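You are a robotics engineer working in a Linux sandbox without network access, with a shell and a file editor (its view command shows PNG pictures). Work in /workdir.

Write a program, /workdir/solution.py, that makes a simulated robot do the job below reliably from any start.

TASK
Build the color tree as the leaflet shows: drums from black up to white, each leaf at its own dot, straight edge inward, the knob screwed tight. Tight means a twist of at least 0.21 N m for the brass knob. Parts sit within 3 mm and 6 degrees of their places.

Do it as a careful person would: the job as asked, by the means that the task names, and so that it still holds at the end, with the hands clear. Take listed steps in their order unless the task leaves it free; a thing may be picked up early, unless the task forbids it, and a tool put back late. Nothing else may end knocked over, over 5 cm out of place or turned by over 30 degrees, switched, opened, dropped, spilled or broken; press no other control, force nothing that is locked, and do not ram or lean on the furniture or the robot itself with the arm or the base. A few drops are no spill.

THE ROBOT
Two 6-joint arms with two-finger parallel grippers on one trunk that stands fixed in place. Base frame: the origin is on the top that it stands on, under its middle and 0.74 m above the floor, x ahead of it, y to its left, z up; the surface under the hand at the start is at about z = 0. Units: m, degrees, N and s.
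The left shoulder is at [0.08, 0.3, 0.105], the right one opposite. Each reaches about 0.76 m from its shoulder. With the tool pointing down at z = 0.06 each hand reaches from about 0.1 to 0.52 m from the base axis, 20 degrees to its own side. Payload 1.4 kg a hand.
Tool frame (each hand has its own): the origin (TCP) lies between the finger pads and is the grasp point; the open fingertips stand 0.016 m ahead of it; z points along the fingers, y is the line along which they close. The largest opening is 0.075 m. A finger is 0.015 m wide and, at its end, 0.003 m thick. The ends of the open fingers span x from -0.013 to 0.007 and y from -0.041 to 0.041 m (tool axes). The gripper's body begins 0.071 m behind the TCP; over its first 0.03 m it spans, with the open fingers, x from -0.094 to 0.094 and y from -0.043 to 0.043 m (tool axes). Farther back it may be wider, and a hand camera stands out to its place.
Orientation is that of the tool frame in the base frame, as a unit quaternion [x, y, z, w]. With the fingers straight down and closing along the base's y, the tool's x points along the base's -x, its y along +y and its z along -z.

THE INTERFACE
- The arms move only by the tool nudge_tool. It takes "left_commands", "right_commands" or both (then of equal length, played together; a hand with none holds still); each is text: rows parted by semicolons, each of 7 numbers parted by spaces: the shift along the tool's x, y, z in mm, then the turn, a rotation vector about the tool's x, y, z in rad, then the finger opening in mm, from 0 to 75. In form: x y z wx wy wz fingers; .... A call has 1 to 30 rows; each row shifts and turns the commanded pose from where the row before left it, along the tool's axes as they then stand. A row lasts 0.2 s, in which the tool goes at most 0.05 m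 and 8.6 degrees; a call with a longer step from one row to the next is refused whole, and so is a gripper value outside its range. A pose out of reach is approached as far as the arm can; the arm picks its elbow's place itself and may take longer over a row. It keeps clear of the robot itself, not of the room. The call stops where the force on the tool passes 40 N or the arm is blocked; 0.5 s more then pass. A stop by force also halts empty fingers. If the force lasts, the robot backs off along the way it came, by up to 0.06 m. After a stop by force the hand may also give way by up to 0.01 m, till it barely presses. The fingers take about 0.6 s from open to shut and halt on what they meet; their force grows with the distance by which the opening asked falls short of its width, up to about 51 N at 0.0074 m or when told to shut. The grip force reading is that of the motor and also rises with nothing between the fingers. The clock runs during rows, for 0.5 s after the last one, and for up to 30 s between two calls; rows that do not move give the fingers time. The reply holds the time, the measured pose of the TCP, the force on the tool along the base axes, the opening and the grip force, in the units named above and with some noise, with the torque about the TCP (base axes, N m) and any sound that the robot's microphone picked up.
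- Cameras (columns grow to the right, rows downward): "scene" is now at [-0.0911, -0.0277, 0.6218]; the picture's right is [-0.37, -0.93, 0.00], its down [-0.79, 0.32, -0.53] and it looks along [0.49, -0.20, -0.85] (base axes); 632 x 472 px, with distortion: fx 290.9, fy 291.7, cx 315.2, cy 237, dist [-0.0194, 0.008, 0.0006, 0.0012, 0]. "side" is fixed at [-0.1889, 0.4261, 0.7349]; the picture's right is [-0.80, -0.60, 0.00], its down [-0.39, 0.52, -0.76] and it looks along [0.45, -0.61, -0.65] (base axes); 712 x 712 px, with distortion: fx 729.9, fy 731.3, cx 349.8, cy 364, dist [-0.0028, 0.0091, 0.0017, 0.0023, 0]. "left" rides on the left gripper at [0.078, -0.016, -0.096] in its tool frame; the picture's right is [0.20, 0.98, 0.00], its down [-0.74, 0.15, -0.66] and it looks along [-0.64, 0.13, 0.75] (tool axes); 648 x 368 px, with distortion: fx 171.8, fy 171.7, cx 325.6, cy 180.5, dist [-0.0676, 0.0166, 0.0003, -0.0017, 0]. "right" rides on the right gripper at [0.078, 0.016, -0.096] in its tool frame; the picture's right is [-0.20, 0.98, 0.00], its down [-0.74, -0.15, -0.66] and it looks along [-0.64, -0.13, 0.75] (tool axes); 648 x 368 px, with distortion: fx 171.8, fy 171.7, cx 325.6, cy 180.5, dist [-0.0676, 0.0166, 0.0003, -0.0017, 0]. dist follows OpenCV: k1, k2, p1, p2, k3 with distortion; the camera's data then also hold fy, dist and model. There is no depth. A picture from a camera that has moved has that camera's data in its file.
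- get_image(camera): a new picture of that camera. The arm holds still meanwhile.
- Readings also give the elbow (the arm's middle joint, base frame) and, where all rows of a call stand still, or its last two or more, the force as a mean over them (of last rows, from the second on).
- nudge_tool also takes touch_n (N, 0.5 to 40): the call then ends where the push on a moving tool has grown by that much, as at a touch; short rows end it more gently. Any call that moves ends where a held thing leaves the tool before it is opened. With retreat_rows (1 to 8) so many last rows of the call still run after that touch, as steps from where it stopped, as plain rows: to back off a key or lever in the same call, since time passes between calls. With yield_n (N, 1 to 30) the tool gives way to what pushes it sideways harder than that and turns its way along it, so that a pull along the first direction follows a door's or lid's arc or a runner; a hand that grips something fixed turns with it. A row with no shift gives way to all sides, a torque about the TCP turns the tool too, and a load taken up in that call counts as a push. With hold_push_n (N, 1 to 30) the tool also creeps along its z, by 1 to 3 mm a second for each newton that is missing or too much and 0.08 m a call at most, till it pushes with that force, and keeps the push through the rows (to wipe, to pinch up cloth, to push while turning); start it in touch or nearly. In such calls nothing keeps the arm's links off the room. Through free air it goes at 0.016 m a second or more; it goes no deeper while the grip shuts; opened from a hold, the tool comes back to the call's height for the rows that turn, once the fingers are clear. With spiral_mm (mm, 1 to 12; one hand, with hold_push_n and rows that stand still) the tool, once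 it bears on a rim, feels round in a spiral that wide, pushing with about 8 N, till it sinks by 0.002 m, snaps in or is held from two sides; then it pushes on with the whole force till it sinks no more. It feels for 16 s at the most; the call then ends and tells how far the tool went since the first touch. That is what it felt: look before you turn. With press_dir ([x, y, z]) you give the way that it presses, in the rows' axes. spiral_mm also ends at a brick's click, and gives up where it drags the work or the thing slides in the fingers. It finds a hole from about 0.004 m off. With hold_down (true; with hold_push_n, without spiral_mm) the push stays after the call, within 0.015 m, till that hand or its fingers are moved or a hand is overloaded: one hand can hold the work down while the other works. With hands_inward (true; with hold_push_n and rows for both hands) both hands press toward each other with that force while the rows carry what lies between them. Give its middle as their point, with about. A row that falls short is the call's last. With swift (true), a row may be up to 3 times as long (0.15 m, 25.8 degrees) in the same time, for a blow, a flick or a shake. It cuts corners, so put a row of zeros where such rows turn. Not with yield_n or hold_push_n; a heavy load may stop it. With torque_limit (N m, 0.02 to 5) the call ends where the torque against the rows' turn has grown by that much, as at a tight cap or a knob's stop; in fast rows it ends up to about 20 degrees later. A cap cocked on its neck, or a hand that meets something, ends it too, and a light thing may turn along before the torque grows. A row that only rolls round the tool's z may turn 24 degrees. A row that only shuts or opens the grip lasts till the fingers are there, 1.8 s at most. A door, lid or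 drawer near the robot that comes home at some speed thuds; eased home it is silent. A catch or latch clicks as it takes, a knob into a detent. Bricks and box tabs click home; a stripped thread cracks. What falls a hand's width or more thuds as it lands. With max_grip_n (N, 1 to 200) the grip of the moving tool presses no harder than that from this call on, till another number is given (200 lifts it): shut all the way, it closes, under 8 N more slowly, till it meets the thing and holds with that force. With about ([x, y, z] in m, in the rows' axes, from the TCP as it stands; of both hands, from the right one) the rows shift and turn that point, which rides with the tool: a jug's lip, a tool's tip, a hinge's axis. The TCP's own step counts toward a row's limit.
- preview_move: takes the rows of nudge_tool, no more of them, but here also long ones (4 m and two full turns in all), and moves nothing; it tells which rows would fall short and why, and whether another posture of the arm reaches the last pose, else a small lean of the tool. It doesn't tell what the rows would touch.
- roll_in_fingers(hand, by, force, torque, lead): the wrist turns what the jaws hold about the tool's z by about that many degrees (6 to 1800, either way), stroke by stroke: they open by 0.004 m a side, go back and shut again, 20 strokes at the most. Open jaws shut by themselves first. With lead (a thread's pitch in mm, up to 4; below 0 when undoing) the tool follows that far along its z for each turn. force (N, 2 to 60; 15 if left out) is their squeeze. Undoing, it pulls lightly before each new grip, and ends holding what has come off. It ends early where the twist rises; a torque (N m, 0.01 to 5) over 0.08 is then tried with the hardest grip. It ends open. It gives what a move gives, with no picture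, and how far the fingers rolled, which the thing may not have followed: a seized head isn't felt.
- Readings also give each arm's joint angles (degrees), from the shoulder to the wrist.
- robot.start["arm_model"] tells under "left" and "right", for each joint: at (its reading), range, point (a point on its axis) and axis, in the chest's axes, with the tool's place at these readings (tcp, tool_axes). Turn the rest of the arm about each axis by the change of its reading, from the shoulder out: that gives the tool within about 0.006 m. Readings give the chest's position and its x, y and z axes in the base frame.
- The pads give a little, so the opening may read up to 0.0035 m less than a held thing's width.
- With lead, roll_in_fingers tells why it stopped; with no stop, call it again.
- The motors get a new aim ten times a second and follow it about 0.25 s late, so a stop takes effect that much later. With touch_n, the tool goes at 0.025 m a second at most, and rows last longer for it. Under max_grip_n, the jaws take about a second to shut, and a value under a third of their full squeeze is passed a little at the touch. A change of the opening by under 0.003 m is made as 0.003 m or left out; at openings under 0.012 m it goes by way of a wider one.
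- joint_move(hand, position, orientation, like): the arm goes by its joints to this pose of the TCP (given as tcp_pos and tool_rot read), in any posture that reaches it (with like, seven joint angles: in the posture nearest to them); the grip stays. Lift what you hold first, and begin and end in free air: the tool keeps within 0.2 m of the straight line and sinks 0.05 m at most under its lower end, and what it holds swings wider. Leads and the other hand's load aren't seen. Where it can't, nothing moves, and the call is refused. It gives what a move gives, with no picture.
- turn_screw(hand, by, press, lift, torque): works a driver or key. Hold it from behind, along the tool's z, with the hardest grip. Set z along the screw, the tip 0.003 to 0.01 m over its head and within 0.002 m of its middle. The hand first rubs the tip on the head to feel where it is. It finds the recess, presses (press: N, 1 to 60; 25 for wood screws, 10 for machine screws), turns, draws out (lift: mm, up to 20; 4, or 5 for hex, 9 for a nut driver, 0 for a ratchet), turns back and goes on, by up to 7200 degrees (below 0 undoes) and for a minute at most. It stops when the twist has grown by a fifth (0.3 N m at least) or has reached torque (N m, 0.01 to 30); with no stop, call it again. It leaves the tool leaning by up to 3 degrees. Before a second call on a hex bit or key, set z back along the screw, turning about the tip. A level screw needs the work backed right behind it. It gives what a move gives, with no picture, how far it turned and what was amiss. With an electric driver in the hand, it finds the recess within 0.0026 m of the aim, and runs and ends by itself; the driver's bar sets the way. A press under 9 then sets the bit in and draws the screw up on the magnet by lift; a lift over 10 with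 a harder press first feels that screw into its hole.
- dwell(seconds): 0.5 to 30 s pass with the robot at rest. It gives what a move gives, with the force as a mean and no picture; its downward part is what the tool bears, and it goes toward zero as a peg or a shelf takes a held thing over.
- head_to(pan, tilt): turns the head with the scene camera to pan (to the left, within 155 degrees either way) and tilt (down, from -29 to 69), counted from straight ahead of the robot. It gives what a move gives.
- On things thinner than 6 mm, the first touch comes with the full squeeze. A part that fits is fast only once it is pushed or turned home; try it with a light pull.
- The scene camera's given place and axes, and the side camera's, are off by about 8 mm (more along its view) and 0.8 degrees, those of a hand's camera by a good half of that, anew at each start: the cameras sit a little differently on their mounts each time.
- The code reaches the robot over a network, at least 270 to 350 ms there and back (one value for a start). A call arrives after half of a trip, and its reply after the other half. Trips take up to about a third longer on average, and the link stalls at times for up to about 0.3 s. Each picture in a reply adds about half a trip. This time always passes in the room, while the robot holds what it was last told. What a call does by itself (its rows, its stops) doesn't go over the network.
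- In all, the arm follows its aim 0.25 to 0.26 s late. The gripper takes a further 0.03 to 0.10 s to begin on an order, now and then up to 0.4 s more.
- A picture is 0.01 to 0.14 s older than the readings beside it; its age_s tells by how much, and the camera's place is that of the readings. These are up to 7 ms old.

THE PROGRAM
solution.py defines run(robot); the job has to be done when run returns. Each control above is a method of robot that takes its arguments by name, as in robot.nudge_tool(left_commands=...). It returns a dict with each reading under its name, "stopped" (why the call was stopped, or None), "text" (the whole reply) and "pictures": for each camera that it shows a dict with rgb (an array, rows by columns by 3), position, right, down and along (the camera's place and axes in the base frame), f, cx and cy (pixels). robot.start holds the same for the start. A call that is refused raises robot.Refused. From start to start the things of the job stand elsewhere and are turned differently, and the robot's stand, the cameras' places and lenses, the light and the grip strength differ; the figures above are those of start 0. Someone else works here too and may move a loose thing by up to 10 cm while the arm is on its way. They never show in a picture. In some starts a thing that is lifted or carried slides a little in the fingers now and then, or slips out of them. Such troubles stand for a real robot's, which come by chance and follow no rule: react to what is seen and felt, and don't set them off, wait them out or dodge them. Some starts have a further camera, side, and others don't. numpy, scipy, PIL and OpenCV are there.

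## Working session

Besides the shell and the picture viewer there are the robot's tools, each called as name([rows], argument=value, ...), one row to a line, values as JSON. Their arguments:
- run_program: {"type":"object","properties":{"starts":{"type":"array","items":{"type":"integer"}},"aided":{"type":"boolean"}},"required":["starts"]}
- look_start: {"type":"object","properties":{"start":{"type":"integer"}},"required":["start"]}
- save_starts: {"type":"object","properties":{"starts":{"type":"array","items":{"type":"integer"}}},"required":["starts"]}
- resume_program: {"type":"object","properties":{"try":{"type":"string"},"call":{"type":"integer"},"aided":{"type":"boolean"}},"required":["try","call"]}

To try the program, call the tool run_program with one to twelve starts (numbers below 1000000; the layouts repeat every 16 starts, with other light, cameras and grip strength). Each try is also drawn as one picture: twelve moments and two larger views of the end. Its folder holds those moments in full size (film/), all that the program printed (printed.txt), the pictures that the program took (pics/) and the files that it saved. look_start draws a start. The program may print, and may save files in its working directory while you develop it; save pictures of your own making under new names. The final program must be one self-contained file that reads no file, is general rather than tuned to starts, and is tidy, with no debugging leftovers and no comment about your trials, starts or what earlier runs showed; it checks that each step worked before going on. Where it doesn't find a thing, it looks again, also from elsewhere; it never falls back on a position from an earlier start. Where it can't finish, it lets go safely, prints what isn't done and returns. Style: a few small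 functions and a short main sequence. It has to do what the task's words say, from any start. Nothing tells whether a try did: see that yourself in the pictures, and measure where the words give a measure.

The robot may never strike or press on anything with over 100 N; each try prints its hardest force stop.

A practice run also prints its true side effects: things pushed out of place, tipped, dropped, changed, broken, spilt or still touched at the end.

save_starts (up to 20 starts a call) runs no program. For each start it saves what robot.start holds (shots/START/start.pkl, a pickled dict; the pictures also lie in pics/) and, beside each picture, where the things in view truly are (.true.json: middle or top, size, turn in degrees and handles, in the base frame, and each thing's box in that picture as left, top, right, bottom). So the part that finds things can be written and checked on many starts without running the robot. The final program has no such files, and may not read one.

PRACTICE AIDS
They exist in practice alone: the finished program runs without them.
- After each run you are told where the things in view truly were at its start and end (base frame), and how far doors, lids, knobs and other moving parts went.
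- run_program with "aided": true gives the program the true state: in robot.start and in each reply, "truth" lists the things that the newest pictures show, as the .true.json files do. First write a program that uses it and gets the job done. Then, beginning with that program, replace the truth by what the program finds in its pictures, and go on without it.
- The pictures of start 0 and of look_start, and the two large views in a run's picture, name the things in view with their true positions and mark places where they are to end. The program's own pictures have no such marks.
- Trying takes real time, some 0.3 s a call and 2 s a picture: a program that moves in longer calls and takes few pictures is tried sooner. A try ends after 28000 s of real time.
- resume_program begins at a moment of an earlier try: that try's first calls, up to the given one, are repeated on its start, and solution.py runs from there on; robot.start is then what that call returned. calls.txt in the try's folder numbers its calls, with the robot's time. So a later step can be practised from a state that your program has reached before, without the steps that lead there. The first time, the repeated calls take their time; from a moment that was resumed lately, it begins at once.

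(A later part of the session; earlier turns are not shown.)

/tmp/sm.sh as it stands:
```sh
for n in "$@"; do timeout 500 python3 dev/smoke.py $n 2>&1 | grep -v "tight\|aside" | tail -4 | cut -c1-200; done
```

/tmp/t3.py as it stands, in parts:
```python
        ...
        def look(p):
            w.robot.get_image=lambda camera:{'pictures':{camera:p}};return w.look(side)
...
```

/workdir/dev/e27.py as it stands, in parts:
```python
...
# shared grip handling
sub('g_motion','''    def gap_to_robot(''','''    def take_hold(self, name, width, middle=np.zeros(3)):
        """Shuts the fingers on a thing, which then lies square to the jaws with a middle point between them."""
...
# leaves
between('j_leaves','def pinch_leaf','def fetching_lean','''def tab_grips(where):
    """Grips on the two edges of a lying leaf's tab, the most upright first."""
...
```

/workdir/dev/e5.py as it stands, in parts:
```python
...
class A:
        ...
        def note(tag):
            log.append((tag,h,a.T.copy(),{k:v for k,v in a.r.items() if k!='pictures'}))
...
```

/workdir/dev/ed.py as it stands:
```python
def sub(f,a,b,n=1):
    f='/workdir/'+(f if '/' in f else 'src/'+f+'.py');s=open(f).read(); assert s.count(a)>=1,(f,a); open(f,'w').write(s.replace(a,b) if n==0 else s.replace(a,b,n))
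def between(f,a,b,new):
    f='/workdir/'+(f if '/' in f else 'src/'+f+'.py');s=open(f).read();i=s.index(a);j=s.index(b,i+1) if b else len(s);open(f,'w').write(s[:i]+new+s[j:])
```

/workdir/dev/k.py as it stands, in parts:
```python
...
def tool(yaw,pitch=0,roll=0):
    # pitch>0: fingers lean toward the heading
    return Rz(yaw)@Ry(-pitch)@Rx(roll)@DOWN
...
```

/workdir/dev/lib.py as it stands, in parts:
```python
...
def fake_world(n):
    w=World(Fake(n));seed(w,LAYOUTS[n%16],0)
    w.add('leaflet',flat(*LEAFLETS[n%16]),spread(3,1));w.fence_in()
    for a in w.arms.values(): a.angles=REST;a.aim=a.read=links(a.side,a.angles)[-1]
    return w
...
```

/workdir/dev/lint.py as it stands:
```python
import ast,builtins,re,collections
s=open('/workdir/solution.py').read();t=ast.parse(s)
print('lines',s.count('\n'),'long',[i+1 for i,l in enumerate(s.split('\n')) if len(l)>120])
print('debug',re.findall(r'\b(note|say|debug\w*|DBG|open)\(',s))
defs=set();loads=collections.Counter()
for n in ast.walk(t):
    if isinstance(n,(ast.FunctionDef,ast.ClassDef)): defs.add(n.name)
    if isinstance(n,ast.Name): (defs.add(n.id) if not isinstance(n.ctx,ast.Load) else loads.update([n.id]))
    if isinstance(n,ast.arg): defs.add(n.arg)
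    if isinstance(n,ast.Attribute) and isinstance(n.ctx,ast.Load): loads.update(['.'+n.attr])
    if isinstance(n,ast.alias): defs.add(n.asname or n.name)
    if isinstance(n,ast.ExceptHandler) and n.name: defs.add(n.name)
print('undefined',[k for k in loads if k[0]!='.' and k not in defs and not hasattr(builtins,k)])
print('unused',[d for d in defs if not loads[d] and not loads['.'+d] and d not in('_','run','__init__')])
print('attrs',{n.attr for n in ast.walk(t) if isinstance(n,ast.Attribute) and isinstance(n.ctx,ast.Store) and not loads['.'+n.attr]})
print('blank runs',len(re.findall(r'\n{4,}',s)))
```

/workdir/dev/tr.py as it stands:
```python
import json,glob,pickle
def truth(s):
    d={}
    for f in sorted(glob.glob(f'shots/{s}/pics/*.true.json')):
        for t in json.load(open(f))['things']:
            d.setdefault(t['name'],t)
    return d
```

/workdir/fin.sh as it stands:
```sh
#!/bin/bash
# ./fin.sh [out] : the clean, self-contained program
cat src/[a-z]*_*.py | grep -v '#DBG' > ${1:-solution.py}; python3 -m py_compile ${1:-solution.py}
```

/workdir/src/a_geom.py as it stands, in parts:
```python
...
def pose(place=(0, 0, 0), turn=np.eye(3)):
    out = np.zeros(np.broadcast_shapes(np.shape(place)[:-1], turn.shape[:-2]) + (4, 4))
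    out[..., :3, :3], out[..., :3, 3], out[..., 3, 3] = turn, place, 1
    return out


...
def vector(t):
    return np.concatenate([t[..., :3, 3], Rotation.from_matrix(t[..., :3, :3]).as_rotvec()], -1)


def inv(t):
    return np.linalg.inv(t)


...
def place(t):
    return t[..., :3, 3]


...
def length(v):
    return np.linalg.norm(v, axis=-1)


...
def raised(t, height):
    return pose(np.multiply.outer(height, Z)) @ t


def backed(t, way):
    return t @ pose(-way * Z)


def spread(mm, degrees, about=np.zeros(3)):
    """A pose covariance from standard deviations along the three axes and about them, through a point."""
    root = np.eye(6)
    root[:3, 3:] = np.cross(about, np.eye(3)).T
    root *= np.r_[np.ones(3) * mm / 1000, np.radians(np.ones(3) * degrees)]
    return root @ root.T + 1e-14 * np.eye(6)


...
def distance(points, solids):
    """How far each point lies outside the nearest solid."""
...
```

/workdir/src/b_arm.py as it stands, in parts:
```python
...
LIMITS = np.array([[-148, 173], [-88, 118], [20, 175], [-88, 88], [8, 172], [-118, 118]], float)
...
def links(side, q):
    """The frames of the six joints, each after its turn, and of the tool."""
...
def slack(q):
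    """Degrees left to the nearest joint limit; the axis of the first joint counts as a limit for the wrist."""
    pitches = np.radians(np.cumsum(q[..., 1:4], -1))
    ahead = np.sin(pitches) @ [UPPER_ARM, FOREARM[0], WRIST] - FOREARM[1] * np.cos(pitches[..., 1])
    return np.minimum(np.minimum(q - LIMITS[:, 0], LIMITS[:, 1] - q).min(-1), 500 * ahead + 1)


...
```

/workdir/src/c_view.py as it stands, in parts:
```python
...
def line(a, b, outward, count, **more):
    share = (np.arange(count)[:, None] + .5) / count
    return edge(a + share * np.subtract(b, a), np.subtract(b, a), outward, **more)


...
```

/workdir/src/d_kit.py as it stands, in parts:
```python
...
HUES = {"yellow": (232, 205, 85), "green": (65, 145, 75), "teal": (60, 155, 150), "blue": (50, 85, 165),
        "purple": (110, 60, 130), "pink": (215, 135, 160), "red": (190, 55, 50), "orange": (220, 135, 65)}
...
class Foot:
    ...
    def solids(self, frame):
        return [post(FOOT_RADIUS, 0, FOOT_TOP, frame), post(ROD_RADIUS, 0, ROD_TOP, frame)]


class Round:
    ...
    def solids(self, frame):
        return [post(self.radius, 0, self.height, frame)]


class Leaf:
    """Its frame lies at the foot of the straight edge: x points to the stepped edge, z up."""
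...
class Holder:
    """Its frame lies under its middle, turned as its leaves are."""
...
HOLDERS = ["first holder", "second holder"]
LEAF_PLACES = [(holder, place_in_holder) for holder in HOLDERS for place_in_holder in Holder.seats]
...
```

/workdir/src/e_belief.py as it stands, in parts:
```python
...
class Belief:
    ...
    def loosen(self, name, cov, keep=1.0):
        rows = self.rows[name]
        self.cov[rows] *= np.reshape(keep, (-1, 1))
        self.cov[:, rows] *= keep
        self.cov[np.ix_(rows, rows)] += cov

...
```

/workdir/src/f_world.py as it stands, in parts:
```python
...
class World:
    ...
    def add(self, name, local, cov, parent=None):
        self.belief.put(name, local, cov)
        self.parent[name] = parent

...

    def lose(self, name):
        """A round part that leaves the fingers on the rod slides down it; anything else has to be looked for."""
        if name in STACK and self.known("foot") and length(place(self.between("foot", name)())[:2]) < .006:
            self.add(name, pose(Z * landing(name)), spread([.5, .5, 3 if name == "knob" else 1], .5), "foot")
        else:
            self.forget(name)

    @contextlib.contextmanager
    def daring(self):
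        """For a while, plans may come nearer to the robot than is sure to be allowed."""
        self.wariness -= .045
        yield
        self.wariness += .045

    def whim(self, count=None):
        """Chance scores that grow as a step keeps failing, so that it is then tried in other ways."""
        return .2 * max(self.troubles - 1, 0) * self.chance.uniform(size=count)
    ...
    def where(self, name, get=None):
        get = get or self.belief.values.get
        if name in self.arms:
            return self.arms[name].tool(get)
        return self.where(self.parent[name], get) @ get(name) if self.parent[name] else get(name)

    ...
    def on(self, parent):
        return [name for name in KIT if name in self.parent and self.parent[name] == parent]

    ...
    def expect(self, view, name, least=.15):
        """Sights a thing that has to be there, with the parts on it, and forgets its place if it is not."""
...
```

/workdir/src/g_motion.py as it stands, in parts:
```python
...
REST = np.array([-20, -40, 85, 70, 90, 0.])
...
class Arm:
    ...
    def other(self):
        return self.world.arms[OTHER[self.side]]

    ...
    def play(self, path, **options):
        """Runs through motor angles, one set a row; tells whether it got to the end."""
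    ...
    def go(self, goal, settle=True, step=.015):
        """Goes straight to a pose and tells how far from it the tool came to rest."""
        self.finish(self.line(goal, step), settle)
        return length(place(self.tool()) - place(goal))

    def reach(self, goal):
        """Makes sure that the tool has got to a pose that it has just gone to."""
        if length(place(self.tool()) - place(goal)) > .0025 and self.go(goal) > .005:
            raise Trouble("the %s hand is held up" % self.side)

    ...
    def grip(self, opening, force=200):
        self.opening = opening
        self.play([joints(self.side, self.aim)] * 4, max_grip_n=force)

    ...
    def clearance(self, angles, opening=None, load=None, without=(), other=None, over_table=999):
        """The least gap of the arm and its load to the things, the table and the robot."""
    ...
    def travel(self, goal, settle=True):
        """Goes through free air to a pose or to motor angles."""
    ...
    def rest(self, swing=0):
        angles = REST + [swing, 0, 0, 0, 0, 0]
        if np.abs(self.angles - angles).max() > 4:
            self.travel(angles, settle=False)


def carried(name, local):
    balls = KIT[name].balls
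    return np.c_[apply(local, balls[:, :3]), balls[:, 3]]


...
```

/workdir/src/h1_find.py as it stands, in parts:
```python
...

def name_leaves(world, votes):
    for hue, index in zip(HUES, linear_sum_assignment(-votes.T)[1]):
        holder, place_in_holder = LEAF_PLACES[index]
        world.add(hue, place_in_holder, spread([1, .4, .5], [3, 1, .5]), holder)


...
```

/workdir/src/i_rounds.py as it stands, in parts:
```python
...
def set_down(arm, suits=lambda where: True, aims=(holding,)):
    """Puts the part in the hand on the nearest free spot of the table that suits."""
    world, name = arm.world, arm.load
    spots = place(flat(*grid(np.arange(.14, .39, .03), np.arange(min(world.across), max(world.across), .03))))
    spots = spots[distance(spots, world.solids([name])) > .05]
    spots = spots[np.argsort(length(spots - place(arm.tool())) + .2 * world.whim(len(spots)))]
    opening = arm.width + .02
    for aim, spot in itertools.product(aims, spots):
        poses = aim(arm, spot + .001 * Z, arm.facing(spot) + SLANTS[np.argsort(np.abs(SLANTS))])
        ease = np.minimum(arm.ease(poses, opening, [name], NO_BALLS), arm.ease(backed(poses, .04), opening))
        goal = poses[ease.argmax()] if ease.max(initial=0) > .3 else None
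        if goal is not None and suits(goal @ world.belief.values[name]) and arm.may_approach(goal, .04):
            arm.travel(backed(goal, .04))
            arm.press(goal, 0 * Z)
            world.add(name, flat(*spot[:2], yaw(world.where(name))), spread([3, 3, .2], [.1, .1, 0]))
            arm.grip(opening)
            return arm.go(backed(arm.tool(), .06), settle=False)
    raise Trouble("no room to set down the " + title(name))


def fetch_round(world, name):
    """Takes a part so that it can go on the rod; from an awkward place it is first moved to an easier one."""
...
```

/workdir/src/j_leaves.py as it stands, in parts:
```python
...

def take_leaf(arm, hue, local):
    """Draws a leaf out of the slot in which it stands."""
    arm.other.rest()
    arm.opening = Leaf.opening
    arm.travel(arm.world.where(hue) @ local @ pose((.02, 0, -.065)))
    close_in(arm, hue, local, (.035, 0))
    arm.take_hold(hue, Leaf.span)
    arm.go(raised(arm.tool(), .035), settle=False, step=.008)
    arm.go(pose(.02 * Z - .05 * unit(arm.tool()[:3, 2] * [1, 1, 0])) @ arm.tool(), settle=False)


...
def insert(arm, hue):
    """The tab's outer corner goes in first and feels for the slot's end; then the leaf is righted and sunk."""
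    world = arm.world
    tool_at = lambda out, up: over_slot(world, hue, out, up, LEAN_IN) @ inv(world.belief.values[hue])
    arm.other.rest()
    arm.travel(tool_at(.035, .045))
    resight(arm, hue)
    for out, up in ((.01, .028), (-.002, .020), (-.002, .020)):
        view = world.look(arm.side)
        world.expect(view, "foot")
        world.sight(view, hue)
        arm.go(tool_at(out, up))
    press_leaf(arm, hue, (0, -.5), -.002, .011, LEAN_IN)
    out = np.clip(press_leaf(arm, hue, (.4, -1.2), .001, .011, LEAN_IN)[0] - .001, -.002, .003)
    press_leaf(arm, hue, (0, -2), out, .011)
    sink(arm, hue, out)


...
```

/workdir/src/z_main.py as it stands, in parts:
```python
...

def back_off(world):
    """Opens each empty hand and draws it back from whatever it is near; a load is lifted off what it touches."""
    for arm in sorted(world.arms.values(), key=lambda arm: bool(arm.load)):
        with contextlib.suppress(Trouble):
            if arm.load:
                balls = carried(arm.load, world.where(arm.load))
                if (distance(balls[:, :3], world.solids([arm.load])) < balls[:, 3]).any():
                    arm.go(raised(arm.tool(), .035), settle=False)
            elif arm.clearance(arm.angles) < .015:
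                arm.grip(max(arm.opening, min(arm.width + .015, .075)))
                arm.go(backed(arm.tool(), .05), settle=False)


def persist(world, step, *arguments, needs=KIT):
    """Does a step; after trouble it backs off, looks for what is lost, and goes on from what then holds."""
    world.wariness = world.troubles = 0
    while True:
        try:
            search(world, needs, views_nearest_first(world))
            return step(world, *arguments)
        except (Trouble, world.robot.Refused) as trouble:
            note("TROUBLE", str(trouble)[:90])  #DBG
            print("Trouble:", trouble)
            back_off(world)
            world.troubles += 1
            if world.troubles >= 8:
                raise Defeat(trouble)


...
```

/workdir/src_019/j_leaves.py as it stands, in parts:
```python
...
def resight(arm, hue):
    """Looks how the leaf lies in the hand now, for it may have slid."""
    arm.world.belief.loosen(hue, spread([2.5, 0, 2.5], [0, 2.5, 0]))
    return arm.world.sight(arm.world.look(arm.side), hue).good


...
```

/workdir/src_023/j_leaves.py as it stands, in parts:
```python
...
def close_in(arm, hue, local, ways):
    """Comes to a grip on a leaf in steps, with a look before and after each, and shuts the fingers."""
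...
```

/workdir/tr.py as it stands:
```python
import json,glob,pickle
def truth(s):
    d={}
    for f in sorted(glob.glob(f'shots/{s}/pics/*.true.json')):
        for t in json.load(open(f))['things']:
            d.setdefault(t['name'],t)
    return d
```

```bash
cd /workdir/dev && python3 - <<'E'
from ed import *
sub('f_world','''    @contextlib.contextmanager
    def daring(self):''','''    def unsettle(self, name):
        """A thing that stands loose on the table may have been shifted a little since it was last seen."""
        self.belief.loosen(name, spread([2, 2, 0], [0, 0, 2]))

    @contextlib.contextmanager
    def daring(self):''')
sub('j_leaves','''    resight(arm, hue)
    for out, up in ((.01''','''    resight(arm, hue)
    world.unsettle("foot")
    for out, up in ((.01''')
sub('j_leaves','''    arm.go(backed(arm.tool(), .06), settle=False)
    view = world.look(arm.side)
    world.expect(view, "foot")
    note("set"''','''    arm.go(backed(arm.tool(), .06), settle=False)
    world.unsettle("foot")
    view = world.look(arm.side)
    world.expect(view, "foot")
    note("set"''')
sub('h1_find','''def name_leaves(world, votes):
    for hue, index in zip(HUES, linear_sum_assignment(-votes.T)[1]):
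        holder, place_in_holder = LEAF_PLACES[index]
        world.add(hue, place_in_holder, spread([1, .4, .5], [3, 1, .5]), holder)
''','''def stand_in_holder(world, hue, holder, near):
    """A leaf stands loosely in the holder's slot nearest to a pose, and may lean either way at any time."""
    slot = min(Holder.seats, key=lambda slot: length(place(slot) - place(near)))
    world.add(hue, slot, spread([1, .4, .5], [3, 1, .5]), holder)


def name_leaves(world, votes):
    for hue, index in zip(HUES, linear_sum_assignment(-votes.T)[1]):
        stand_in_holder(world, hue, *LEAF_PLACES[index])
''')
between('j_leaves','def take_leaf(','    close_in(arm, hue, local','''def take_leaf(arm, hue, local):
    """Draws a leaf out of the slot in which it stands."""
    world, holder = arm.world, arm.world.parent[hue]
    arm.other.rest()
    arm.opening = Leaf.opening
    arm.travel(world.where(hue) @ local @ pose((.02, 0, -.065)))
    for leaf in world.on(holder):
        stand_in_holder(world, leaf, holder, world.belief.values[leaf])
''')
sub('g_motion','''    def reach(self, goal):''','''    def retreat(self, goal):
        """Goes straight toward a pose, as far as the joints' limits allow."""
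        path = self.line(goal)
        path = path[np.logical_and.accumulate(slack(path) > min(slack(self.angles), 0) - 1)]
        if len(path):
            self.play(path)

    def reach(self, goal):''')
between('z_main','def back_off(','def persist(','''def back_off(world):
    """Opens each empty hand and draws it back from whatever it is near; a load is lifted off what it touches."""
    for arm in sorted(world.arms.values(), key=lambda arm: bool(arm.load)):
        with contextlib.suppress(Trouble, world.robot.Refused):
            if arm.load:
                balls = carried(arm.load, world.where(arm.load))
                if (distance(balls[:, :3], world.solids([arm.load])) < balls[:, 3]).any():
                    arm.retreat(raised(arm.tool(), .035))
            elif arm.clearance(arm.angles) < .015:
                arm.grip(max(arm.opening, min(arm.width + .015, .075)))
                arm.retreat(backed(arm.tool(), .05))
    for name in filter(world.known, ["foot", *HOLDERS]):
        world.unsettle(name)


''')
E
cd .. && cat > /tmp/t4.py <<'E'
import sys;sys.path.insert(0,'/workdir/dev');sys.path.insert(0,'/workdir')
from lib import *
w=fake_world(11);a=w.arms['left']
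for d in (0,-.5,-1):
    a.angles=REST+[0,d,0,0,0,0];a.aim=a.read=links('left',a.angles)[-1]
    p=a.line(backed(a.tool(),.05));P=links('left',np.clip(p,*LIMITS.T))[-1]
    st=vector(inv(np.concatenate([[a.aim],P[:-1]]))@P)
    print(d,slack(p),np.degrees(length(st[:,3:])),np.logical_and.accumulate(slack(p) > min(slack(a.angles), 0) - 1))
E
python3 /tmp/t4.py 2>&1 | head; grep -n "take_leaf" src/*.py
```

```text
0 [ 9.5   3.94 -1.61 -7.16] [0.03 0.03 0.03 0.03] [ True  True False False]
-0.5 [   7.59    1.82   -3.94 -105.27] [  0.     0.     0.   117.31] [ True  True False False]
-1 [   5.88    0.09   -5.7  -105.19] [  0.     0.     0.   117.25] [ True  True False False]
src/j_leaves.py:41:def take_leaf(arm, hue, local):
src/j_leaves.py:138:        take_leaf(arm, hue, top_grip(fetching_lean(arm, hue)))
src/j_leaves.py:197:            return take_leaf(arm, hue, top_grip(fetching_lean(arm, hue)))
```

```bash
cd /workdir && (bash /tmp/sm.sh 0 & bash /tmp/sm.sh 14; wait) && ./fin.sh && python3 dev/lint.py | head -20 && cp -r src src_047 && cp solution.py solution_047.py; wc -l solution.py
```

```text
The colour tree is built.
layout 14 robot time 1732 cpu 59
The colour tree is built.
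layout 0 robot time 1803 cpu 59
lines 2212 long []
debug []
undefined []
unused []
attrs set()
blank runs 0
2212 solution.py
```

run_program(starts=[166,167,168,169,170,171,172,173,174,175,176,177])

```text
start 166: the program ran to its end; ended at 1887 s after 753 calls; force stops 0; side effects: none; picture: runs/047_start166/film.png
truly, at the start (base frame, m): color tree foot middle [0.414, -0.006, 0.087], turned 179.0 degrees; black drum middle [0.168, -0.127, 0.016], turned 113.0 degrees; dark grey drum middle [0.254, 0.148, 0.014], turned -54.0 degrees; light grey drum middle [0.194, -0.25, 0.016], turned -49.0 degrees; white drum middle [0.173, 0.108, 0.015], turned -77.0 degrees; green hue leaf middle [0.453, 0.345, 0.075], turned -15.0 degrees; red hue leaf middle [0.441, 0.301, 0.076], turned -15.0 degrees; purple hue leaf middle [0.429, 0.256, 0.076], turned -15.0 degrees; yellow hue leaf middle [0.418, 0.212, 0.075], turned -15.0 degrees; blue hue leaf middle [0.311, -0.211, 0.076], turned 8.0 degrees; pink hue leaf middle [0.318, -0.256, 0.075], turned 8.0 degrees; orange hue leaf middle [0.324, -0.298, 0.075], turned 7.0 degrees; teal hue leaf middle [0.32, -0.348, 0.075], turned 8.0 degrees; top disc middle [0.294, 0.379, 0.007], turned 65.0 degrees; brass knob middle [0.141, -0.324, 0.009], turned 60.0 degrees; leaf holder middle [0.3, -0.282, 0.012], turned -82.0 degrees
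truly, at the end (base frame, m): color tree foot middle [0.407, -0.012, 0.087], turned -104.0 degrees; black drum middle [0.407, -0.012, 0.041], turned -132.0 degrees; dark grey drum middle [0.407, -0.012, 0.071], turned 51.0 degrees; light grey drum middle [0.406, -0.012, 0.101], turned 75.0 degrees; white drum middle [0.406, -0.012, 0.131], turned -32.0 degrees; green hue leaf middle [0.441, -0.068, 0.078], turned -59.0 degrees; red hue leaf middle [0.343, 0.004, 0.078], turned 166.0 degrees; purple hue leaf middle [0.422, 0.052, 0.078], turned 76.0 degrees; yellow hue leaf middle [0.391, -0.076, 0.078], turned -104.0 degrees; blue hue leaf middle [0.463, 0.022, 0.078], turned 31.0 degrees; pink hue leaf middle [0.372, 0.044, 0.078], turned 121.0 degrees; orange hue leaf middle [0.35, -0.046, 0.078], turned -149.0 degrees; teal hue leaf middle [0.461, -0.025, 0.078], turned -14.0 degrees; top disc middle [0.406, -0.011, 0.153], turned 119.0 degrees; brass knob middle [0.407, -0.012, 0.169], turned 121.0 degrees; leaf holder middle [0.3, -0.282, 0.012], turned -82.0 degrees
The colour tree is built.

start 167: the program ran to its end; ended at 1837 s after 731 calls; force stops 0; side effects: none; picture: runs/047_start167/film.png
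truly, at the start (base frame, m): color tree foot middle [0.294, -0.16, 0.087], turned -176.0 degrees; black drum middle [0.294, -0.411, 0.016], turned 91.0 degrees; dark grey drum middle [0.255, 0.068, 0.014], turned 175.0 degrees; light grey drum middle [0.282, -0.307, 0.016], turned -97.0 degrees; white drum middle [0.184, -0.009, 0.015], turned 32.0 degrees; green hue leaf middle [0.415, 0.155, 0.075], turned 16.0 degrees; red hue leaf middle [0.427, 0.111, 0.076], turned 16.0 degrees; purple hue leaf middle [0.44, 0.067, 0.076], turned 16.0 degrees; yellow hue leaf middle [0.453, 0.023, 0.075], turned 16.0 degrees; blue hue leaf middle [0.423, -0.348, 0.076], turned 14.0 degrees; pink hue leaf middle [0.434, -0.392, 0.075], turned 14.0 degrees; orange hue leaf middle [0.445, -0.437, 0.075], turned 14.0 degrees; teal hue leaf middle [0.446, -0.484, 0.075], turned 14.0 degrees; top disc middle [0.223, 0.202, 0.007], turned -86.0 degrees; brass knob middle [0.14, -0.479, 0.009], turned -39.0 degrees; leaf holder middle [0.413, 0.083, 0.012], turned -74.0 degrees
truly, at the end (base frame, m): color tree foot middle [0.285, -0.16, 0.087], turned -160.0 degrees; black drum middle [0.285, -0.161, 0.041], turned 171.0 degrees; dark grey drum middle [0.285, -0.16, 0.071], turned 158.0 degrees; light grey drum middle [0.285, -0.16, 0.101], turned -121.0 degrees; white drum middle [0.285, -0.161, 0.131], turned 10.0 degrees; green hue leaf middle [0.257, -0.22, 0.078], turned -115.0 degrees; red hue leaf middle [0.263, -0.099, 0.078], turned 110.0 degrees; purple hue leaf middle [0.347, -0.138, 0.078], turned 20.0 degrees; yellow hue leaf middle [0.223, -0.183, 0.078], turned -160.0 degrees; blue hue leaf middle [0.345, -0.188, 0.078], turned -25.0 degrees; pink hue leaf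 middle [0.314, -0.101, 0.078], turned 65.0 degrees; orange hue leaf middle [0.226, -0.132, 0.078], turned 155.0 degrees; teal hue leaf middle [0.304, -0.212, 0.078], turned -70.0 degrees; top disc middle [0.285, -0.161, 0.153], turned -87.0 degrees; brass knob middle [0.285, -0.16, 0.169], turned 154.0 degrees; leaf holder middle [0.419, -0.42, 0.012], turned -76.0 degrees
The colour tree is built.

start 168: the program ran to its end; ended at 2028 s after 803 calls; force stops 0; side effects: none; picture: runs/047_start168/film.png
truly, at the start (base frame, m): color tree foot middle [0.253, -0.093, 0.087], turned 5.0 degrees; black drum middle [0.226, -0.294, 0.016], turned -97.0 degrees; dark grey drum middle [0.134, 0.123, 0.014], turned -153.0 degrees; light grey drum middle [0.197, -0.416, 0.016], turned 57.0 degrees; white drum middle [0.175, 0.056, 0.015], turned -156.0 degrees; green hue leaf middle [0.496, 0.23, 0.075], turned -19.0 degrees; red hue leaf middle [0.481, 0.186, 0.076], turned -19.0 degrees; purple hue leaf middle [0.466, 0.143, 0.076], turned -19.0 degrees; yellow hue leaf middle [0.452, 0.099, 0.075], turned -19.0 degrees; blue hue leaf middle [0.447, -0.296, 0.076], turned -18.0 degrees; pink hue leaf middle [0.433, -0.34, 0.075], turned -18.0 degrees; orange hue leaf middle [0.419, -0.384, 0.075], turned -18.0 degrees; teal hue leaf middle [0.395, -0.424, 0.075], turned -18.0 degrees; top disc middle [0.188, 0.318, 0.007], turned -63.0 degrees; brass knob middle [0.229, -0.48, 0.009], turned 23.0 degrees; leaf holder middle [0.454, 0.171, 0.012], turned -109.0 degrees
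truly, at the end (base frame, m): color tree foot middle [0.247, -0.096, 0.087], turned -78.0 degrees; black drum middle [0.247, -0.097, 0.041], turned -67.0 degrees; dark grey drum middle [0.247, -0.096, 0.071], turned 70.0 degrees; light grey drum middle [0.247, -0.097, 0.101], turned 128.0 degrees; white drum middle [0.247, -0.097, 0.131], turned 96.0 degrees; green hue leaf middle [0.302, -0.132, 0.078], turned -33.0 degrees; red hue leaf middle [0.182, -0.11, 0.078], turned -168.0 degrees; purple hue leaf middle [0.233, -0.032, 0.078], turned 102.0 degrees; yellow hue leaf middle [0.26, -0.161, 0.078], turned -78.0 degrees; blue hue leaf middle [0.283, -0.041, 0.078], turned 57.0 degrees; pink hue leaf middle [0.193, -0.058, 0.078], turned 147.0 degrees; orange hue leaf middle [0.21, -0.152, 0.078], turned -123.0 degrees; teal hue leaf middle [0.301, -0.085, 0.078], turned 12.0 degrees; top disc middle [0.247, -0.096, 0.153], turned -98.0 degrees; brass knob middle [0.247, -0.096, 0.169], turned -152.0 degrees; set square middle [0.069, 0.719, 0.187], turned 104.0 degrees
Trouble: the disc slipped out of the fingers
The colour tree is built.

start 169: the program ran to its end; ended at 1870 s after 753 calls; force stops 0; side effects: none; picture: runs/047_start169/film.png
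truly, at the start (base frame, m): color tree foot middle [0.361, -0.081, 0.087], turned -97.0 degrees; black drum middle [0.247, -0.236, 0.016], turned 155.0 degrees; dark grey drum middle [0.251, 0.134, 0.014], turned -21.0 degrees; light grey drum middle [0.165, -0.258, 0.016], turned 30.0 degrees; white drum middle [0.154, -0.007, 0.015], turned 98.0 degrees; green hue leaf middle [0.378, 0.256, 0.075], turned 2.0 degrees; red hue leaf middle [0.379, 0.21, 0.076], turned 2.0 degrees; purple hue leaf middle [0.38, 0.165, 0.076], turned 2.0 degrees; yellow hue leaf middle [0.382, 0.119, 0.075], turned 2.0 degrees; blue hue leaf middle [0.326, -0.318, 0.076], turned 19.0 degrees; pink hue leaf middle [0.341, -0.361, 0.075], turned 19.0 degrees; orange hue leaf middle [0.356, -0.404, 0.075], turned 19.0 degrees; teal hue leaf middle [0.361, -0.451, 0.075], turned 19.0 degrees; top disc middle [0.169, 0.158, 0.007], turned -101.0 degrees; brass knob middle [0.189, -0.458, 0.009], turned -159.0 degrees; leaf holder middle [0.359, 0.187, 0.012], turned -88.0 degrees
truly, at the end (base frame, m): color tree foot middle [0.35, -0.088, 0.087], turned -137.0 degrees; black drum middle [0.35, -0.088, 0.041], turned 144.0 degrees; dark grey drum middle [0.35, -0.088, 0.071], turned -111.0 degrees; light grey drum middle [0.351, -0.089, 0.101], turned 75.0 degrees; white drum middle [0.351, -0.088, 0.131], turned -48.0 degrees; green hue leaf middle [0.348, -0.154, 0.078], turned -92.0 degrees; red hue leaf middle [0.305, -0.04, 0.078], turned 133.0 degrees; purple hue leaf middle [0.398, -0.043, 0.078], turned 43.0 degrees; yellow hue leaf middle [0.302, -0.133, 0.078], turned -137.0 degrees; blue hue leaf middle [0.416, -0.091, 0.078], turned -2.0 degrees; pink hue leaf middle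 [0.353, -0.022, 0.078], turned 88.0 degrees; orange hue leaf middle [0.284, -0.086, 0.078], turned 178.0 degrees; teal hue leaf middle [0.388, -0.129, 0.078], turned -47.0 degrees; top disc middle [0.35, -0.088, 0.153], turned -179.0 degrees; brass knob middle [0.35, -0.088, 0.169], turned -2.0 degrees; leaf holder middle [0.328, -0.39, 0.012], turned -71.0 degrees
Trouble: the left hand is held up
Trouble: the white drum is not where it was
The colour tree is built.

start 170: the program ran to its end; ended at 2066 s after 794 calls; force stops 0; side effects: none; picture: runs/047_start170/film.png
truly, at the start (base frame, m): color tree foot middle [0.24, -0.192, 0.087], turned -89.0 degrees; black drum middle [0.187, -0.469, 0.016], turned 73.0 degrees; dark grey drum middle [0.182, 0.069, 0.014], turned -104.0 degrees; light grey drum middle [0.255, -0.528, 0.016], turned -169.0 degrees; white drum middle [0.104, -0.016, 0.015], turned 113.0 degrees; green hue leaf middle [0.333, 0.138, 0.075], turned -11.0 degrees; red hue leaf middle [0.324, 0.093, 0.076], turned -11.0 degrees; purple hue leaf middle [0.315, 0.048, 0.076], turned -11.0 degrees; yellow hue leaf middle [0.306, 0.003, 0.075], turned -11.0 degrees; blue hue leaf middle [0.404, -0.348, 0.076], turned 1.0 degrees; pink hue leaf middle [0.405, -0.394, 0.075], turned 1.0 degrees; orange hue leaf middle [0.405, -0.44, 0.075], turned 1.0 degrees; teal hue leaf middle [0.396, -0.487, 0.075], turned 1.0 degrees; top disc middle [0.107, 0.163, 0.007], turned -59.0 degrees; brass knob middle [0.386, -0.561, 0.009], turned -95.0 degrees; leaf holder middle [0.299, 0.075, 0.012], turned -101.0 degrees
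truly, at the end (base frame, m): color tree foot middle [0.232, -0.193, 0.087], turned 154.0 degrees; black drum middle [0.231, -0.193, 0.041], turned 70.0 degrees; dark grey drum middle [0.232, -0.193, 0.071], turned 92.0 degrees; light grey drum middle [0.232, -0.193, 0.101], turned 154.0 degrees; white drum middle [0.232, -0.193, 0.131], turned 70.0 degrees; green hue leaf middle [0.169, -0.215, 0.078], turned -161.0 degrees; red hue leaf middle [0.26, -0.134, 0.078], turned 65.0 degrees; purple hue leaf middle [0.291, -0.222, 0.078], turned -26.0 degrees; yellow hue leaf middle [0.172, -0.164, 0.078], turned 154.0 degrees; blue hue leaf middle [0.253, -0.255, 0.078], turned -71.0 degrees; pink hue leaf middle [0.294, -0.171, 0.078], turned 19.0 degrees; orange hue leaf middle [0.21, -0.131, 0.078], turned 109.0 degrees; teal hue leaf middle [0.208, -0.243, 0.078], turned -116.0 degrees; top disc middle [0.231, -0.193, 0.153], turned -105.0 degrees; brass knob middle [0.232, -0.193, 0.169], turned 58.0 degrees; set square middle [0.069, 0.619, 0.187], turned 104.0 degrees
The colour tree is built.

start 171: the program ran to its end; ended at 1880 s after 757 calls; force stops 0; side effects: none; picture: runs/047_start171/film.png
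truly, at the start (base frame, m): color tree foot middle [0.378, -0.003, 0.087], turned 93.0 degrees; black drum middle [0.194, -0.059, 0.016], turned 69.0 degrees; dark grey drum middle [0.292, 0.279, 0.014], turned 94.0 degrees; light grey drum middle [0.319, -0.239, 0.016], turned 0.0 degrees; white drum middle [0.218, 0.191, 0.015], turned 28.0 degrees; green hue leaf middle [0.411, 0.29, 0.075], turned 0.0 degrees; red hue leaf middle [0.411, 0.238, 0.076], turned 0.0 degrees; purple hue leaf middle [0.41, 0.198, 0.076], turned 0.0 degrees; yellow hue leaf middle [0.41, 0.152, 0.075], turned 0.0 degrees; blue hue leaf middle [0.447, -0.176, 0.076], turned 12.0 degrees; pink hue leaf middle [0.457, -0.221, 0.075], turned 12.0 degrees; orange hue leaf middle [0.467, -0.269, 0.075], turned 12.0 degrees; teal hue leaf middle [0.466, -0.313, 0.075], turned 12.0 degrees; top disc middle [0.191, 0.32, 0.007], turned -102.0 degrees; brass knob middle [0.355, -0.404, 0.009], turned -149.0 degrees; leaf holder middle [0.441, -0.247, 0.012], turned -78.0 degrees
truly, at the end (base frame, m): color tree foot middle [0.372, -0.006, 0.087], turned -130.0 degrees; black drum middle [0.372, -0.006, 0.041], turned -117.0 degrees; dark grey drum middle [0.372, -0.006, 0.071], turned 171.0 degrees; light grey drum middle [0.372, -0.005, 0.101], turned 165.0 degrees; white drum middle [0.372, -0.005, 0.131], turned 133.0 degrees; green hue leaf middle [0.378, -0.071, 0.078], turned -85.0 degrees; red hue leaf middle [0.322, 0.037, 0.078], turned 140.0 degrees; purple hue leaf middle [0.414, 0.045, 0.078], turned 50.0 degrees; yellow hue leaf middle [0.33, -0.056, 0.078], turned -130.0 degrees; blue hue leaf middle [0.438, 0.0, 0.078], turned 5.0 degrees; pink hue leaf middle [0.366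, 0.06, 0.078], turned 95.0 degrees; orange hue leaf middle [0.306, -0.011, 0.078], turned -175.0 degrees; teal hue leaf middle [0.414, -0.041, 0.078], turned -40.0 degrees; top disc middle [0.371, -0.006, 0.153], turned -74.0 degrees; brass knob middle [0.372, -0.006, 0.169], turned -13.0 degrees; leaf holder middle [0.39, 0.221, 0.012], turned -90.0 degrees
Trouble: the right arm cannot get there
The colour tree is built.

start 172: the program ran to its end; ended at 1890 s after 754 calls; force stops 0; side effects: none; picture: runs/047_start172/film.png
truly, at the start (base frame, m): color tree foot middle [0.255, -0.187, 0.087], turned 114.0 degrees; black drum middle [0.22, -0.381, 0.016], turned 137.0 degrees; dark grey drum middle [0.165, -0.007, 0.014], turned -36.0 degrees; light grey drum middle [0.122, -0.436, 0.016], turned 3.0 degrees; white drum middle [0.256, -0.008, 0.015], turned -97.0 degrees; green hue leaf middle [0.386, 0.161, 0.075], turned 6.0 degrees; red hue leaf middle [0.39, 0.115, 0.076], turned 6.0 degrees; purple hue leaf middle [0.395, 0.069, 0.076], turned 6.0 degrees; yellow hue leaf middle [0.4, 0.023, 0.075], turned 6.0 degrees; blue hue leaf middle [0.405, -0.393, 0.076], turned -2.0 degrees; pink hue leaf middle [0.404, -0.439, 0.075], turned -2.0 degrees; orange hue leaf middle [0.402, -0.485, 0.075], turned -2.0 degrees; teal hue leaf middle [0.39, -0.53, 0.075], turned -2.0 degrees; top disc middle [0.126, 0.159, 0.007], turned 91.0 degrees; brass knob middle [0.249, -0.59, 0.009], turned 11.0 degrees; leaf holder middle [0.372, 0.09, 0.012], turned -84.0 degrees
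truly, at the end (base frame, m): color tree foot middle [0.247, -0.188, 0.087], turned 159.0 degrees; black drum middle [0.247, -0.188, 0.041], turned -61.0 degrees; dark grey drum middle [0.246, -0.188, 0.071], turned -31.0 degrees; light grey drum middle [0.247, -0.187, 0.101], turned -166.0 degrees; white drum middle [0.246, -0.188, 0.131], turned -80.0 degrees; green hue leaf middle [0.186, -0.214, 0.078], turned -156.0 degrees; red hue leaf middle [0.27, -0.127, 0.078], turned 69.0 degrees; purple hue leaf middle [0.308, -0.212, 0.078], turned -21.0 degrees; yellow hue leaf middle [0.185, -0.164, 0.078], turned 159.0 degrees; blue hue leaf middle [0.273, -0.248, 0.078], turned -66.0 degrees; pink hue leaf middle [0.309, -0.164, 0.078], turned 24.0 degrees; orange hue leaf middle [0.22, -0.127, 0.078], turned 114.0 degrees; teal hue leaf middle [0.226, -0.239, 0.078], turned -111.0 degrees; top disc middle [0.246, -0.187, 0.153], turned 10.0 degrees; brass knob middle [0.247, -0.188, 0.169], turned -172.0 degrees; set square middle [0.069, 0.619, 0.187], turned 104.0 degrees
Not done: the pink leaf is not in its place

start 173: the program ran to its end; ended at 2215 s after 860 calls; force stops 0; side effects: none; picture: runs/047_start173/film.png
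truly, at the start (base frame, m): color tree foot middle [0.182, -0.054, 0.087], turned 88.0 degrees; black drum middle [0.14, -0.201, 0.016], turned 10.0 degrees; dark grey drum middle [0.09, 0.118, 0.014], turned -12.0 degrees; light grey drum middle [0.313, -0.323, 0.016], turned -56.0 degrees; white drum middle [0.294, 0.139, 0.015], turned -149.0 degrees; green hue leaf middle [0.453, 0.122, 0.075], turned 4.0 degrees; red hue leaf middle [0.457, 0.076, 0.076], turned 4.0 degrees; purple hue leaf middle [0.46, 0.031, 0.076], turned 4.0 degrees; yellow hue leaf middle [0.464, -0.015, 0.075], turned 4.0 degrees; blue hue leaf middle [0.445, -0.191, 0.076], turned 18.0 degrees; pink hue leaf middle [0.46, -0.234, 0.075], turned 18.0 degrees; orange hue leaf middle [0.475, -0.278, 0.075], turned 18.0 degrees; teal hue leaf middle [0.479, -0.325, 0.075], turned 18.0 degrees; top disc middle [0.26, 0.271, 0.007], turned 12.0 degrees; brass knob middle [0.181, -0.43, 0.009], turned -30.0 degrees; leaf holder middle [0.447, -0.263, 0.012], turned -72.0 degrees
truly, at the end (base frame, m): color tree foot middle [0.176, -0.06, 0.087], turned 125.0 degrees; black drum middle [0.176, -0.06, 0.041], turned 106.0 degrees; dark grey drum middle [0.176, -0.06, 0.071], turned -44.0 degrees; light grey drum middle [0.177, -0.06, 0.101], turned 49.0 degrees; white drum middle [0.176, -0.06, 0.131], turned -150.0 degrees; green hue leaf middle [0.111, -0.049, 0.078], turned 170.0 degrees; red hue leaf middle [0.23, -0.022, 0.078], turned 35.0 degrees; purple hue leaf middle [0.214, -0.114, 0.078], turned -54.0 degrees; yellow hue leaf middle [0.14, -0.005, 0.078], turned 125.0 degrees; blue hue leaf middle [0.165, -0.125, 0.078], turned -100.0 degrees; pink hue leaf middle [0.241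, -0.071, 0.078], turned -10.0 degrees; orange hue leaf middle [0.187, 0.005, 0.078], turned 80.0 degrees; teal hue leaf middle [0.131, -0.092, 0.078], turned -145.0 degrees; top disc middle [0.176, -0.06, 0.153], turned 40.0 degrees; brass knob middle [0.176, -0.06, 0.169], turned 167.0 degrees
Trouble: the red leaf slipped out of the fingers
The colour tree is built.

start 174: the program ran to its end; ended at 1854 s after 744 calls; force stops 0; side effects: none; picture: runs/047_start174/film.png
truly, at the start (base frame, m): color tree foot middle [0.304, 0.154, 0.087], turned 89.0 degrees; black drum middle [0.246, -0.038, 0.016], turned -165.0 degrees; dark grey drum middle [0.167, 0.356, 0.014], turned 23.0 degrees; light grey drum middle [0.192, -0.183, 0.016], turned 11.0 degrees; white drum middle [0.24, 0.376, 0.015], turned -30.0 degrees; green hue leaf middle [0.403, 0.454, 0.075], turned 6.0 degrees; red hue leaf middle [0.408, 0.408, 0.076], turned 6.0 degrees; purple hue leaf middle [0.413, 0.362, 0.076], turned 6.0 degrees; yellow hue leaf middle [0.418, 0.317, 0.075], turned 6.0 degrees; blue hue leaf middle [0.385, -0.048, 0.076], turned -13.0 degrees; pink hue leaf middle [0.375, -0.093, 0.075], turned -13.0 degrees; orange hue leaf middle [0.365, -0.138, 0.075], turned -13.0 degrees; teal hue leaf middle [0.344, -0.18, 0.075], turned -13.0 degrees; top disc middle [-0.004, 0.461, 0.007], turned 28.0 degrees; brass knob middle [0.213, -0.25, 0.009], turned -15.0 degrees; leaf holder middle [0.39, 0.383, 0.012], turned -84.0 degrees
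truly, at the end (base frame, m): color tree foot middle [0.296, 0.156, 0.087], turned -21.0 degrees; black drum middle [0.297, 0.156, 0.041], turned 106.0 degrees; dark grey drum middle [0.296, 0.156, 0.071], turned -31.0 degrees; light grey drum middle [0.297, 0.156, 0.101], turned -27.0 degrees; white drum middle [0.296, 0.156, 0.131], turned 126.0 degrees; green hue leaf middle [0.357, 0.183, 0.078], turned 24.0 degrees; red hue leaf middle [0.272, 0.095, 0.078], turned -111.0 degrees; purple hue leaf middle [0.235, 0.18, 0.078], turned 159.0 degrees; yellow hue leaf middle [0.358, 0.132, 0.078], turned -21.0 degrees; blue hue leaf middle [0.27, 0.216, 0.078], turned 114.0 degrees; pink hue leaf middle [0.236, 0.129, 0.078], turned -156.0 degrees; orange hue leaf middle [0.323, 0.096, 0.078], turned -66.0 degrees; teal hue leaf middle [0.316, 0.208, 0.078], turned 69.0 degrees; top disc middle [0.296, 0.156, 0.153], turned -145.0 degrees; brass knob middle [0.296, 0.156, 0.169], turned 40.0 degrees; leaf holder middle [0.39, 0.383, 0.012], turned -84.0 degrees
The colour tree is built.

start 175: the program ran to its end; ended at 2249 s after 904 calls; force stops 0; side effects: none; picture: runs/047_start175/film.png
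truly, at the start (base frame, m): color tree foot middle [0.249, -0.181, 0.087], turned -3.0 degrees; black drum middle [-0.049, -0.25, 0.016], turned -38.0 degrees; dark grey drum middle [0.113, 0.046, 0.014], turned -34.0 degrees; light grey drum middle [0.057, -0.464, 0.016], turned 16.0 degrees; white drum middle [0.039, -0.141, 0.015], turned 88.0 degrees; green hue leaf middle [0.336, 0.112, 0.075], turned -3.0 degrees; red hue leaf middle [0.333, 0.067, 0.076], turned -3.0 degrees; purple hue leaf middle [0.331, 0.021, 0.076], turned -3.0 degrees; yellow hue leaf middle [0.33, -0.025, 0.075], turned -3.0 degrees; blue hue leaf middle [0.296, -0.36, 0.076], turned -15.0 degrees; pink hue leaf middle [0.283, -0.405, 0.075], turned -15.0 degrees; orange hue leaf middle [0.271, -0.449, 0.075], turned -15.0 degrees; teal hue leaf middle [0.249, -0.491, 0.075], turned -15.0 degrees; top disc middle [0.073, 0.154, 0.007], turned -32.0 degrees; brass knob middle [-0.014, -0.423, 0.009], turned -84.0 degrees; leaf holder middle [0.257, -0.421, 0.012], turned -105.0 degrees
truly, at the end (base frame, m): color tree foot middle [0.243, -0.182, 0.087], turned -165.0 degrees; black drum middle [0.243, -0.182, 0.042], turned -54.0 degrees; dark grey drum middle [0.243, -0.183, 0.071], turned -137.0 degrees; light grey drum middle [0.243, -0.183, 0.101], turned -170.0 degrees; white drum middle [0.243, -0.183, 0.131], turned -112.0 degrees; green hue leaf middle [0.21, -0.239, 0.078], turned -120.0 degrees; red hue leaf middle [0.226, -0.119, 0.078], turned 105.0 degrees; purple hue leaf middle [0.306, -0.166, 0.078], turned 15.0 degrees; yellow hue leaf middle [0.179, -0.199, 0.078], turned -165.0 degrees; blue hue leaf middle [0.3, -0.216, 0.078], turned -30.0 degrees;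 pink hue leaf middle [0.277, -0.126, 0.078], turned 60.0 degrees; orange hue leaf middle [0.186, -0.149, 0.078], turned 150.0 degrees; teal hue leaf middle [0.257, -0.236, 0.078], turned -75.0 degrees; top disc middle [0.242, -0.182, 0.153], turned -63.0 degrees; brass knob middle [0.243, -0.182, 0.169], turned 140.0 degrees; leaf holder middle [0.257, -0.421, 0.012], turned -105.0 degrees
Trouble: the second holder is not where it was
Trouble: two drums were mixed up
Trouble: the right arm cannot get there
Trouble: the disc is not where it was
The colour tree is built.

start 176: the program ran to its end; ended at 1893 s after 751 calls; force stops 0; side effects: none; picture: runs/047_start176/film.png
truly, at the start (base frame, m): color tree foot middle [0.284, -0.171, 0.087], turned 177.0 degrees; black drum middle [0.264, -0.345, 0.016], turned 128.0 degrees; dark grey drum middle [0.125, 0.059, 0.014], turned 165.0 degrees; light grey drum middle [0.25, -0.424, 0.016], turned 37.0 degrees; white drum middle [0.23, -0.03, 0.015], turned 175.0 degrees; green hue leaf middle [0.425, 0.122, 0.075], turned 24.0 degrees; red hue leaf middle [0.444, 0.08, 0.076], turned 24.0 degrees; purple hue leaf middle [0.463, 0.039, 0.076], turned 24.0 degrees; yellow hue leaf middle [0.482, -0.003, 0.075], turned 24.0 degrees; blue hue leaf middle [0.376, -0.348, 0.076], turned 35.0 degrees; pink hue leaf middle [0.403, -0.386, 0.075], turned 35.0 degrees; orange hue leaf middle [0.43, -0.423, 0.075], turned 35.0 degrees; teal hue leaf middle [0.448, -0.467, 0.075], turned 35.0 degrees; top disc middle [0.238, 0.185, 0.007], turned -54.0 degrees; brass knob middle [0.296, -0.579, 0.009], turned 91.0 degrees; leaf holder middle [0.434, 0.051, 0.012], turned -66.0 degrees
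truly, at the end (base frame, m): color tree foot middle [0.276, -0.17, 0.087], turned -164.0 degrees; black drum middle [0.276, -0.17, 0.041], turned -143.0 degrees; dark grey drum middle [0.276, -0.17, 0.071], turned -123.0 degrees; light grey drum middle [0.276, -0.171, 0.101], turned 126.0 degrees; white drum middle [0.276, -0.17, 0.131], turned 137.0 degrees; green hue leaf middle [0.245, -0.228, 0.078], turned -119.0 degrees; red hue leaf middle [0.258, -0.107, 0.078], turned 106.0 degrees; purple hue leaf middle [0.34, -0.152, 0.078], turned 16.0 degrees; yellow hue leaf middle [0.213, -0.188, 0.078], turned -164.0 degrees; blue hue leaf middle [0.334, -0.202, 0.078], turned -29.0 degrees; pink hue leaf middle [0.308, -0.112, 0.078], turned 61.0 degrees; orange hue leaf middle [0.219, -0.138, 0.078], turned 151.0 degrees; teal hue leaf middle [0.292, -0.223, 0.078], turned -74.0 degrees; top disc middle [0.277, -0.17, 0.153], turned -16.0 degrees; brass knob middle [0.276, -0.17, 0.169], turned -102.0 degrees; set square middle [0.069, 0.619, 0.187], turned 104.0 degrees
The colour tree is built.

start 177: the program ran to its end; ended at 1921 s after 763 calls; force stops 0; side effects: none; picture: runs/047_start177/film.png
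truly, at the start (base frame, m): color tree foot middle [0.361, 0.021, 0.087], turned 168.0 degrees; black drum middle [0.231, -0.156, 0.016], turned 64.0 degrees; dark grey drum middle [0.227, 0.193, 0.014], turned -80.0 degrees; light grey drum middle [0.145, -0.219, 0.016], turned 146.0 degrees; white drum middle [0.188, 0.12, 0.015], turned -34.0 degrees; green hue leaf middle [0.386, 0.323, 0.075], turned 2.0 degrees; red hue leaf middle [0.387, 0.277, 0.076], turned 2.0 degrees; purple hue leaf middle [0.389, 0.231, 0.076], turned 2.0 degrees; yellow hue leaf middle [0.391, 0.185, 0.075], turned 2.0 degrees; blue hue leaf middle [0.472, -0.14, 0.076], turned -1.0 degrees; pink hue leaf middle [0.472, -0.186, 0.075], turned -1.0 degrees; orange hue leaf middle [0.471, -0.232, 0.075], turned -1.0 degrees; teal hue leaf middle [0.46, -0.283, 0.075], turned -1.0 degrees; top disc middle [0.256, 0.312, 0.007], turned 62.0 degrees; brass knob middle [0.313, -0.173, 0.009], turned -155.0 degrees; leaf holder middle [0.367, 0.253, 0.012], turned -88.0 degrees
truly, at the end (base frame, m): color tree foot middle [0.353, 0.024, 0.087], turned -132.0 degrees; black drum middle [0.353, 0.024, 0.041], turned 155.0 degrees; dark grey drum middle [0.353, 0.024, 0.071], turned -46.0 degrees; light grey drum middle [0.354, 0.024, 0.101], turned -57.0 degrees; white drum middle [0.354, 0.024, 0.131], turned 1.0 degrees; green hue leaf middle [0.357, -0.042, 0.078], turned -87.0 degrees; red hue leaf middle [0.304, 0.069, 0.078], turned 138.0 degrees; purple hue leaf middle [0.397, 0.073, 0.078], turned 48.0 degrees; yellow hue leaf middle [0.309, -0.025, 0.078], turned -132.0 degrees; blue hue leaf middle [0.419, 0.028, 0.078], turned 3.0 degrees; pink hue leaf middle [0.35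, 0.09, 0.078], turned 93.0 degrees; orange hue leaf middle [0.287, 0.021, 0.078], turned -177.0 degrees; teal hue leaf middle [0.395, -0.013, 0.078], turned -42.0 degrees; top disc middle [0.353, 0.024, 0.153], turned 105.0 degrees; brass knob middle [0.353, 0.024, 0.169], turned -74.0 degrees; leaf holder middle [0.367, 0.253, 0.012], turned -88.0 degrees
Trouble: the dark grey drum is not where it was
Trouble: the dark grey drum is not where it was
Trouble: the dark grey drum is not where it was
The colour tree is built.
```

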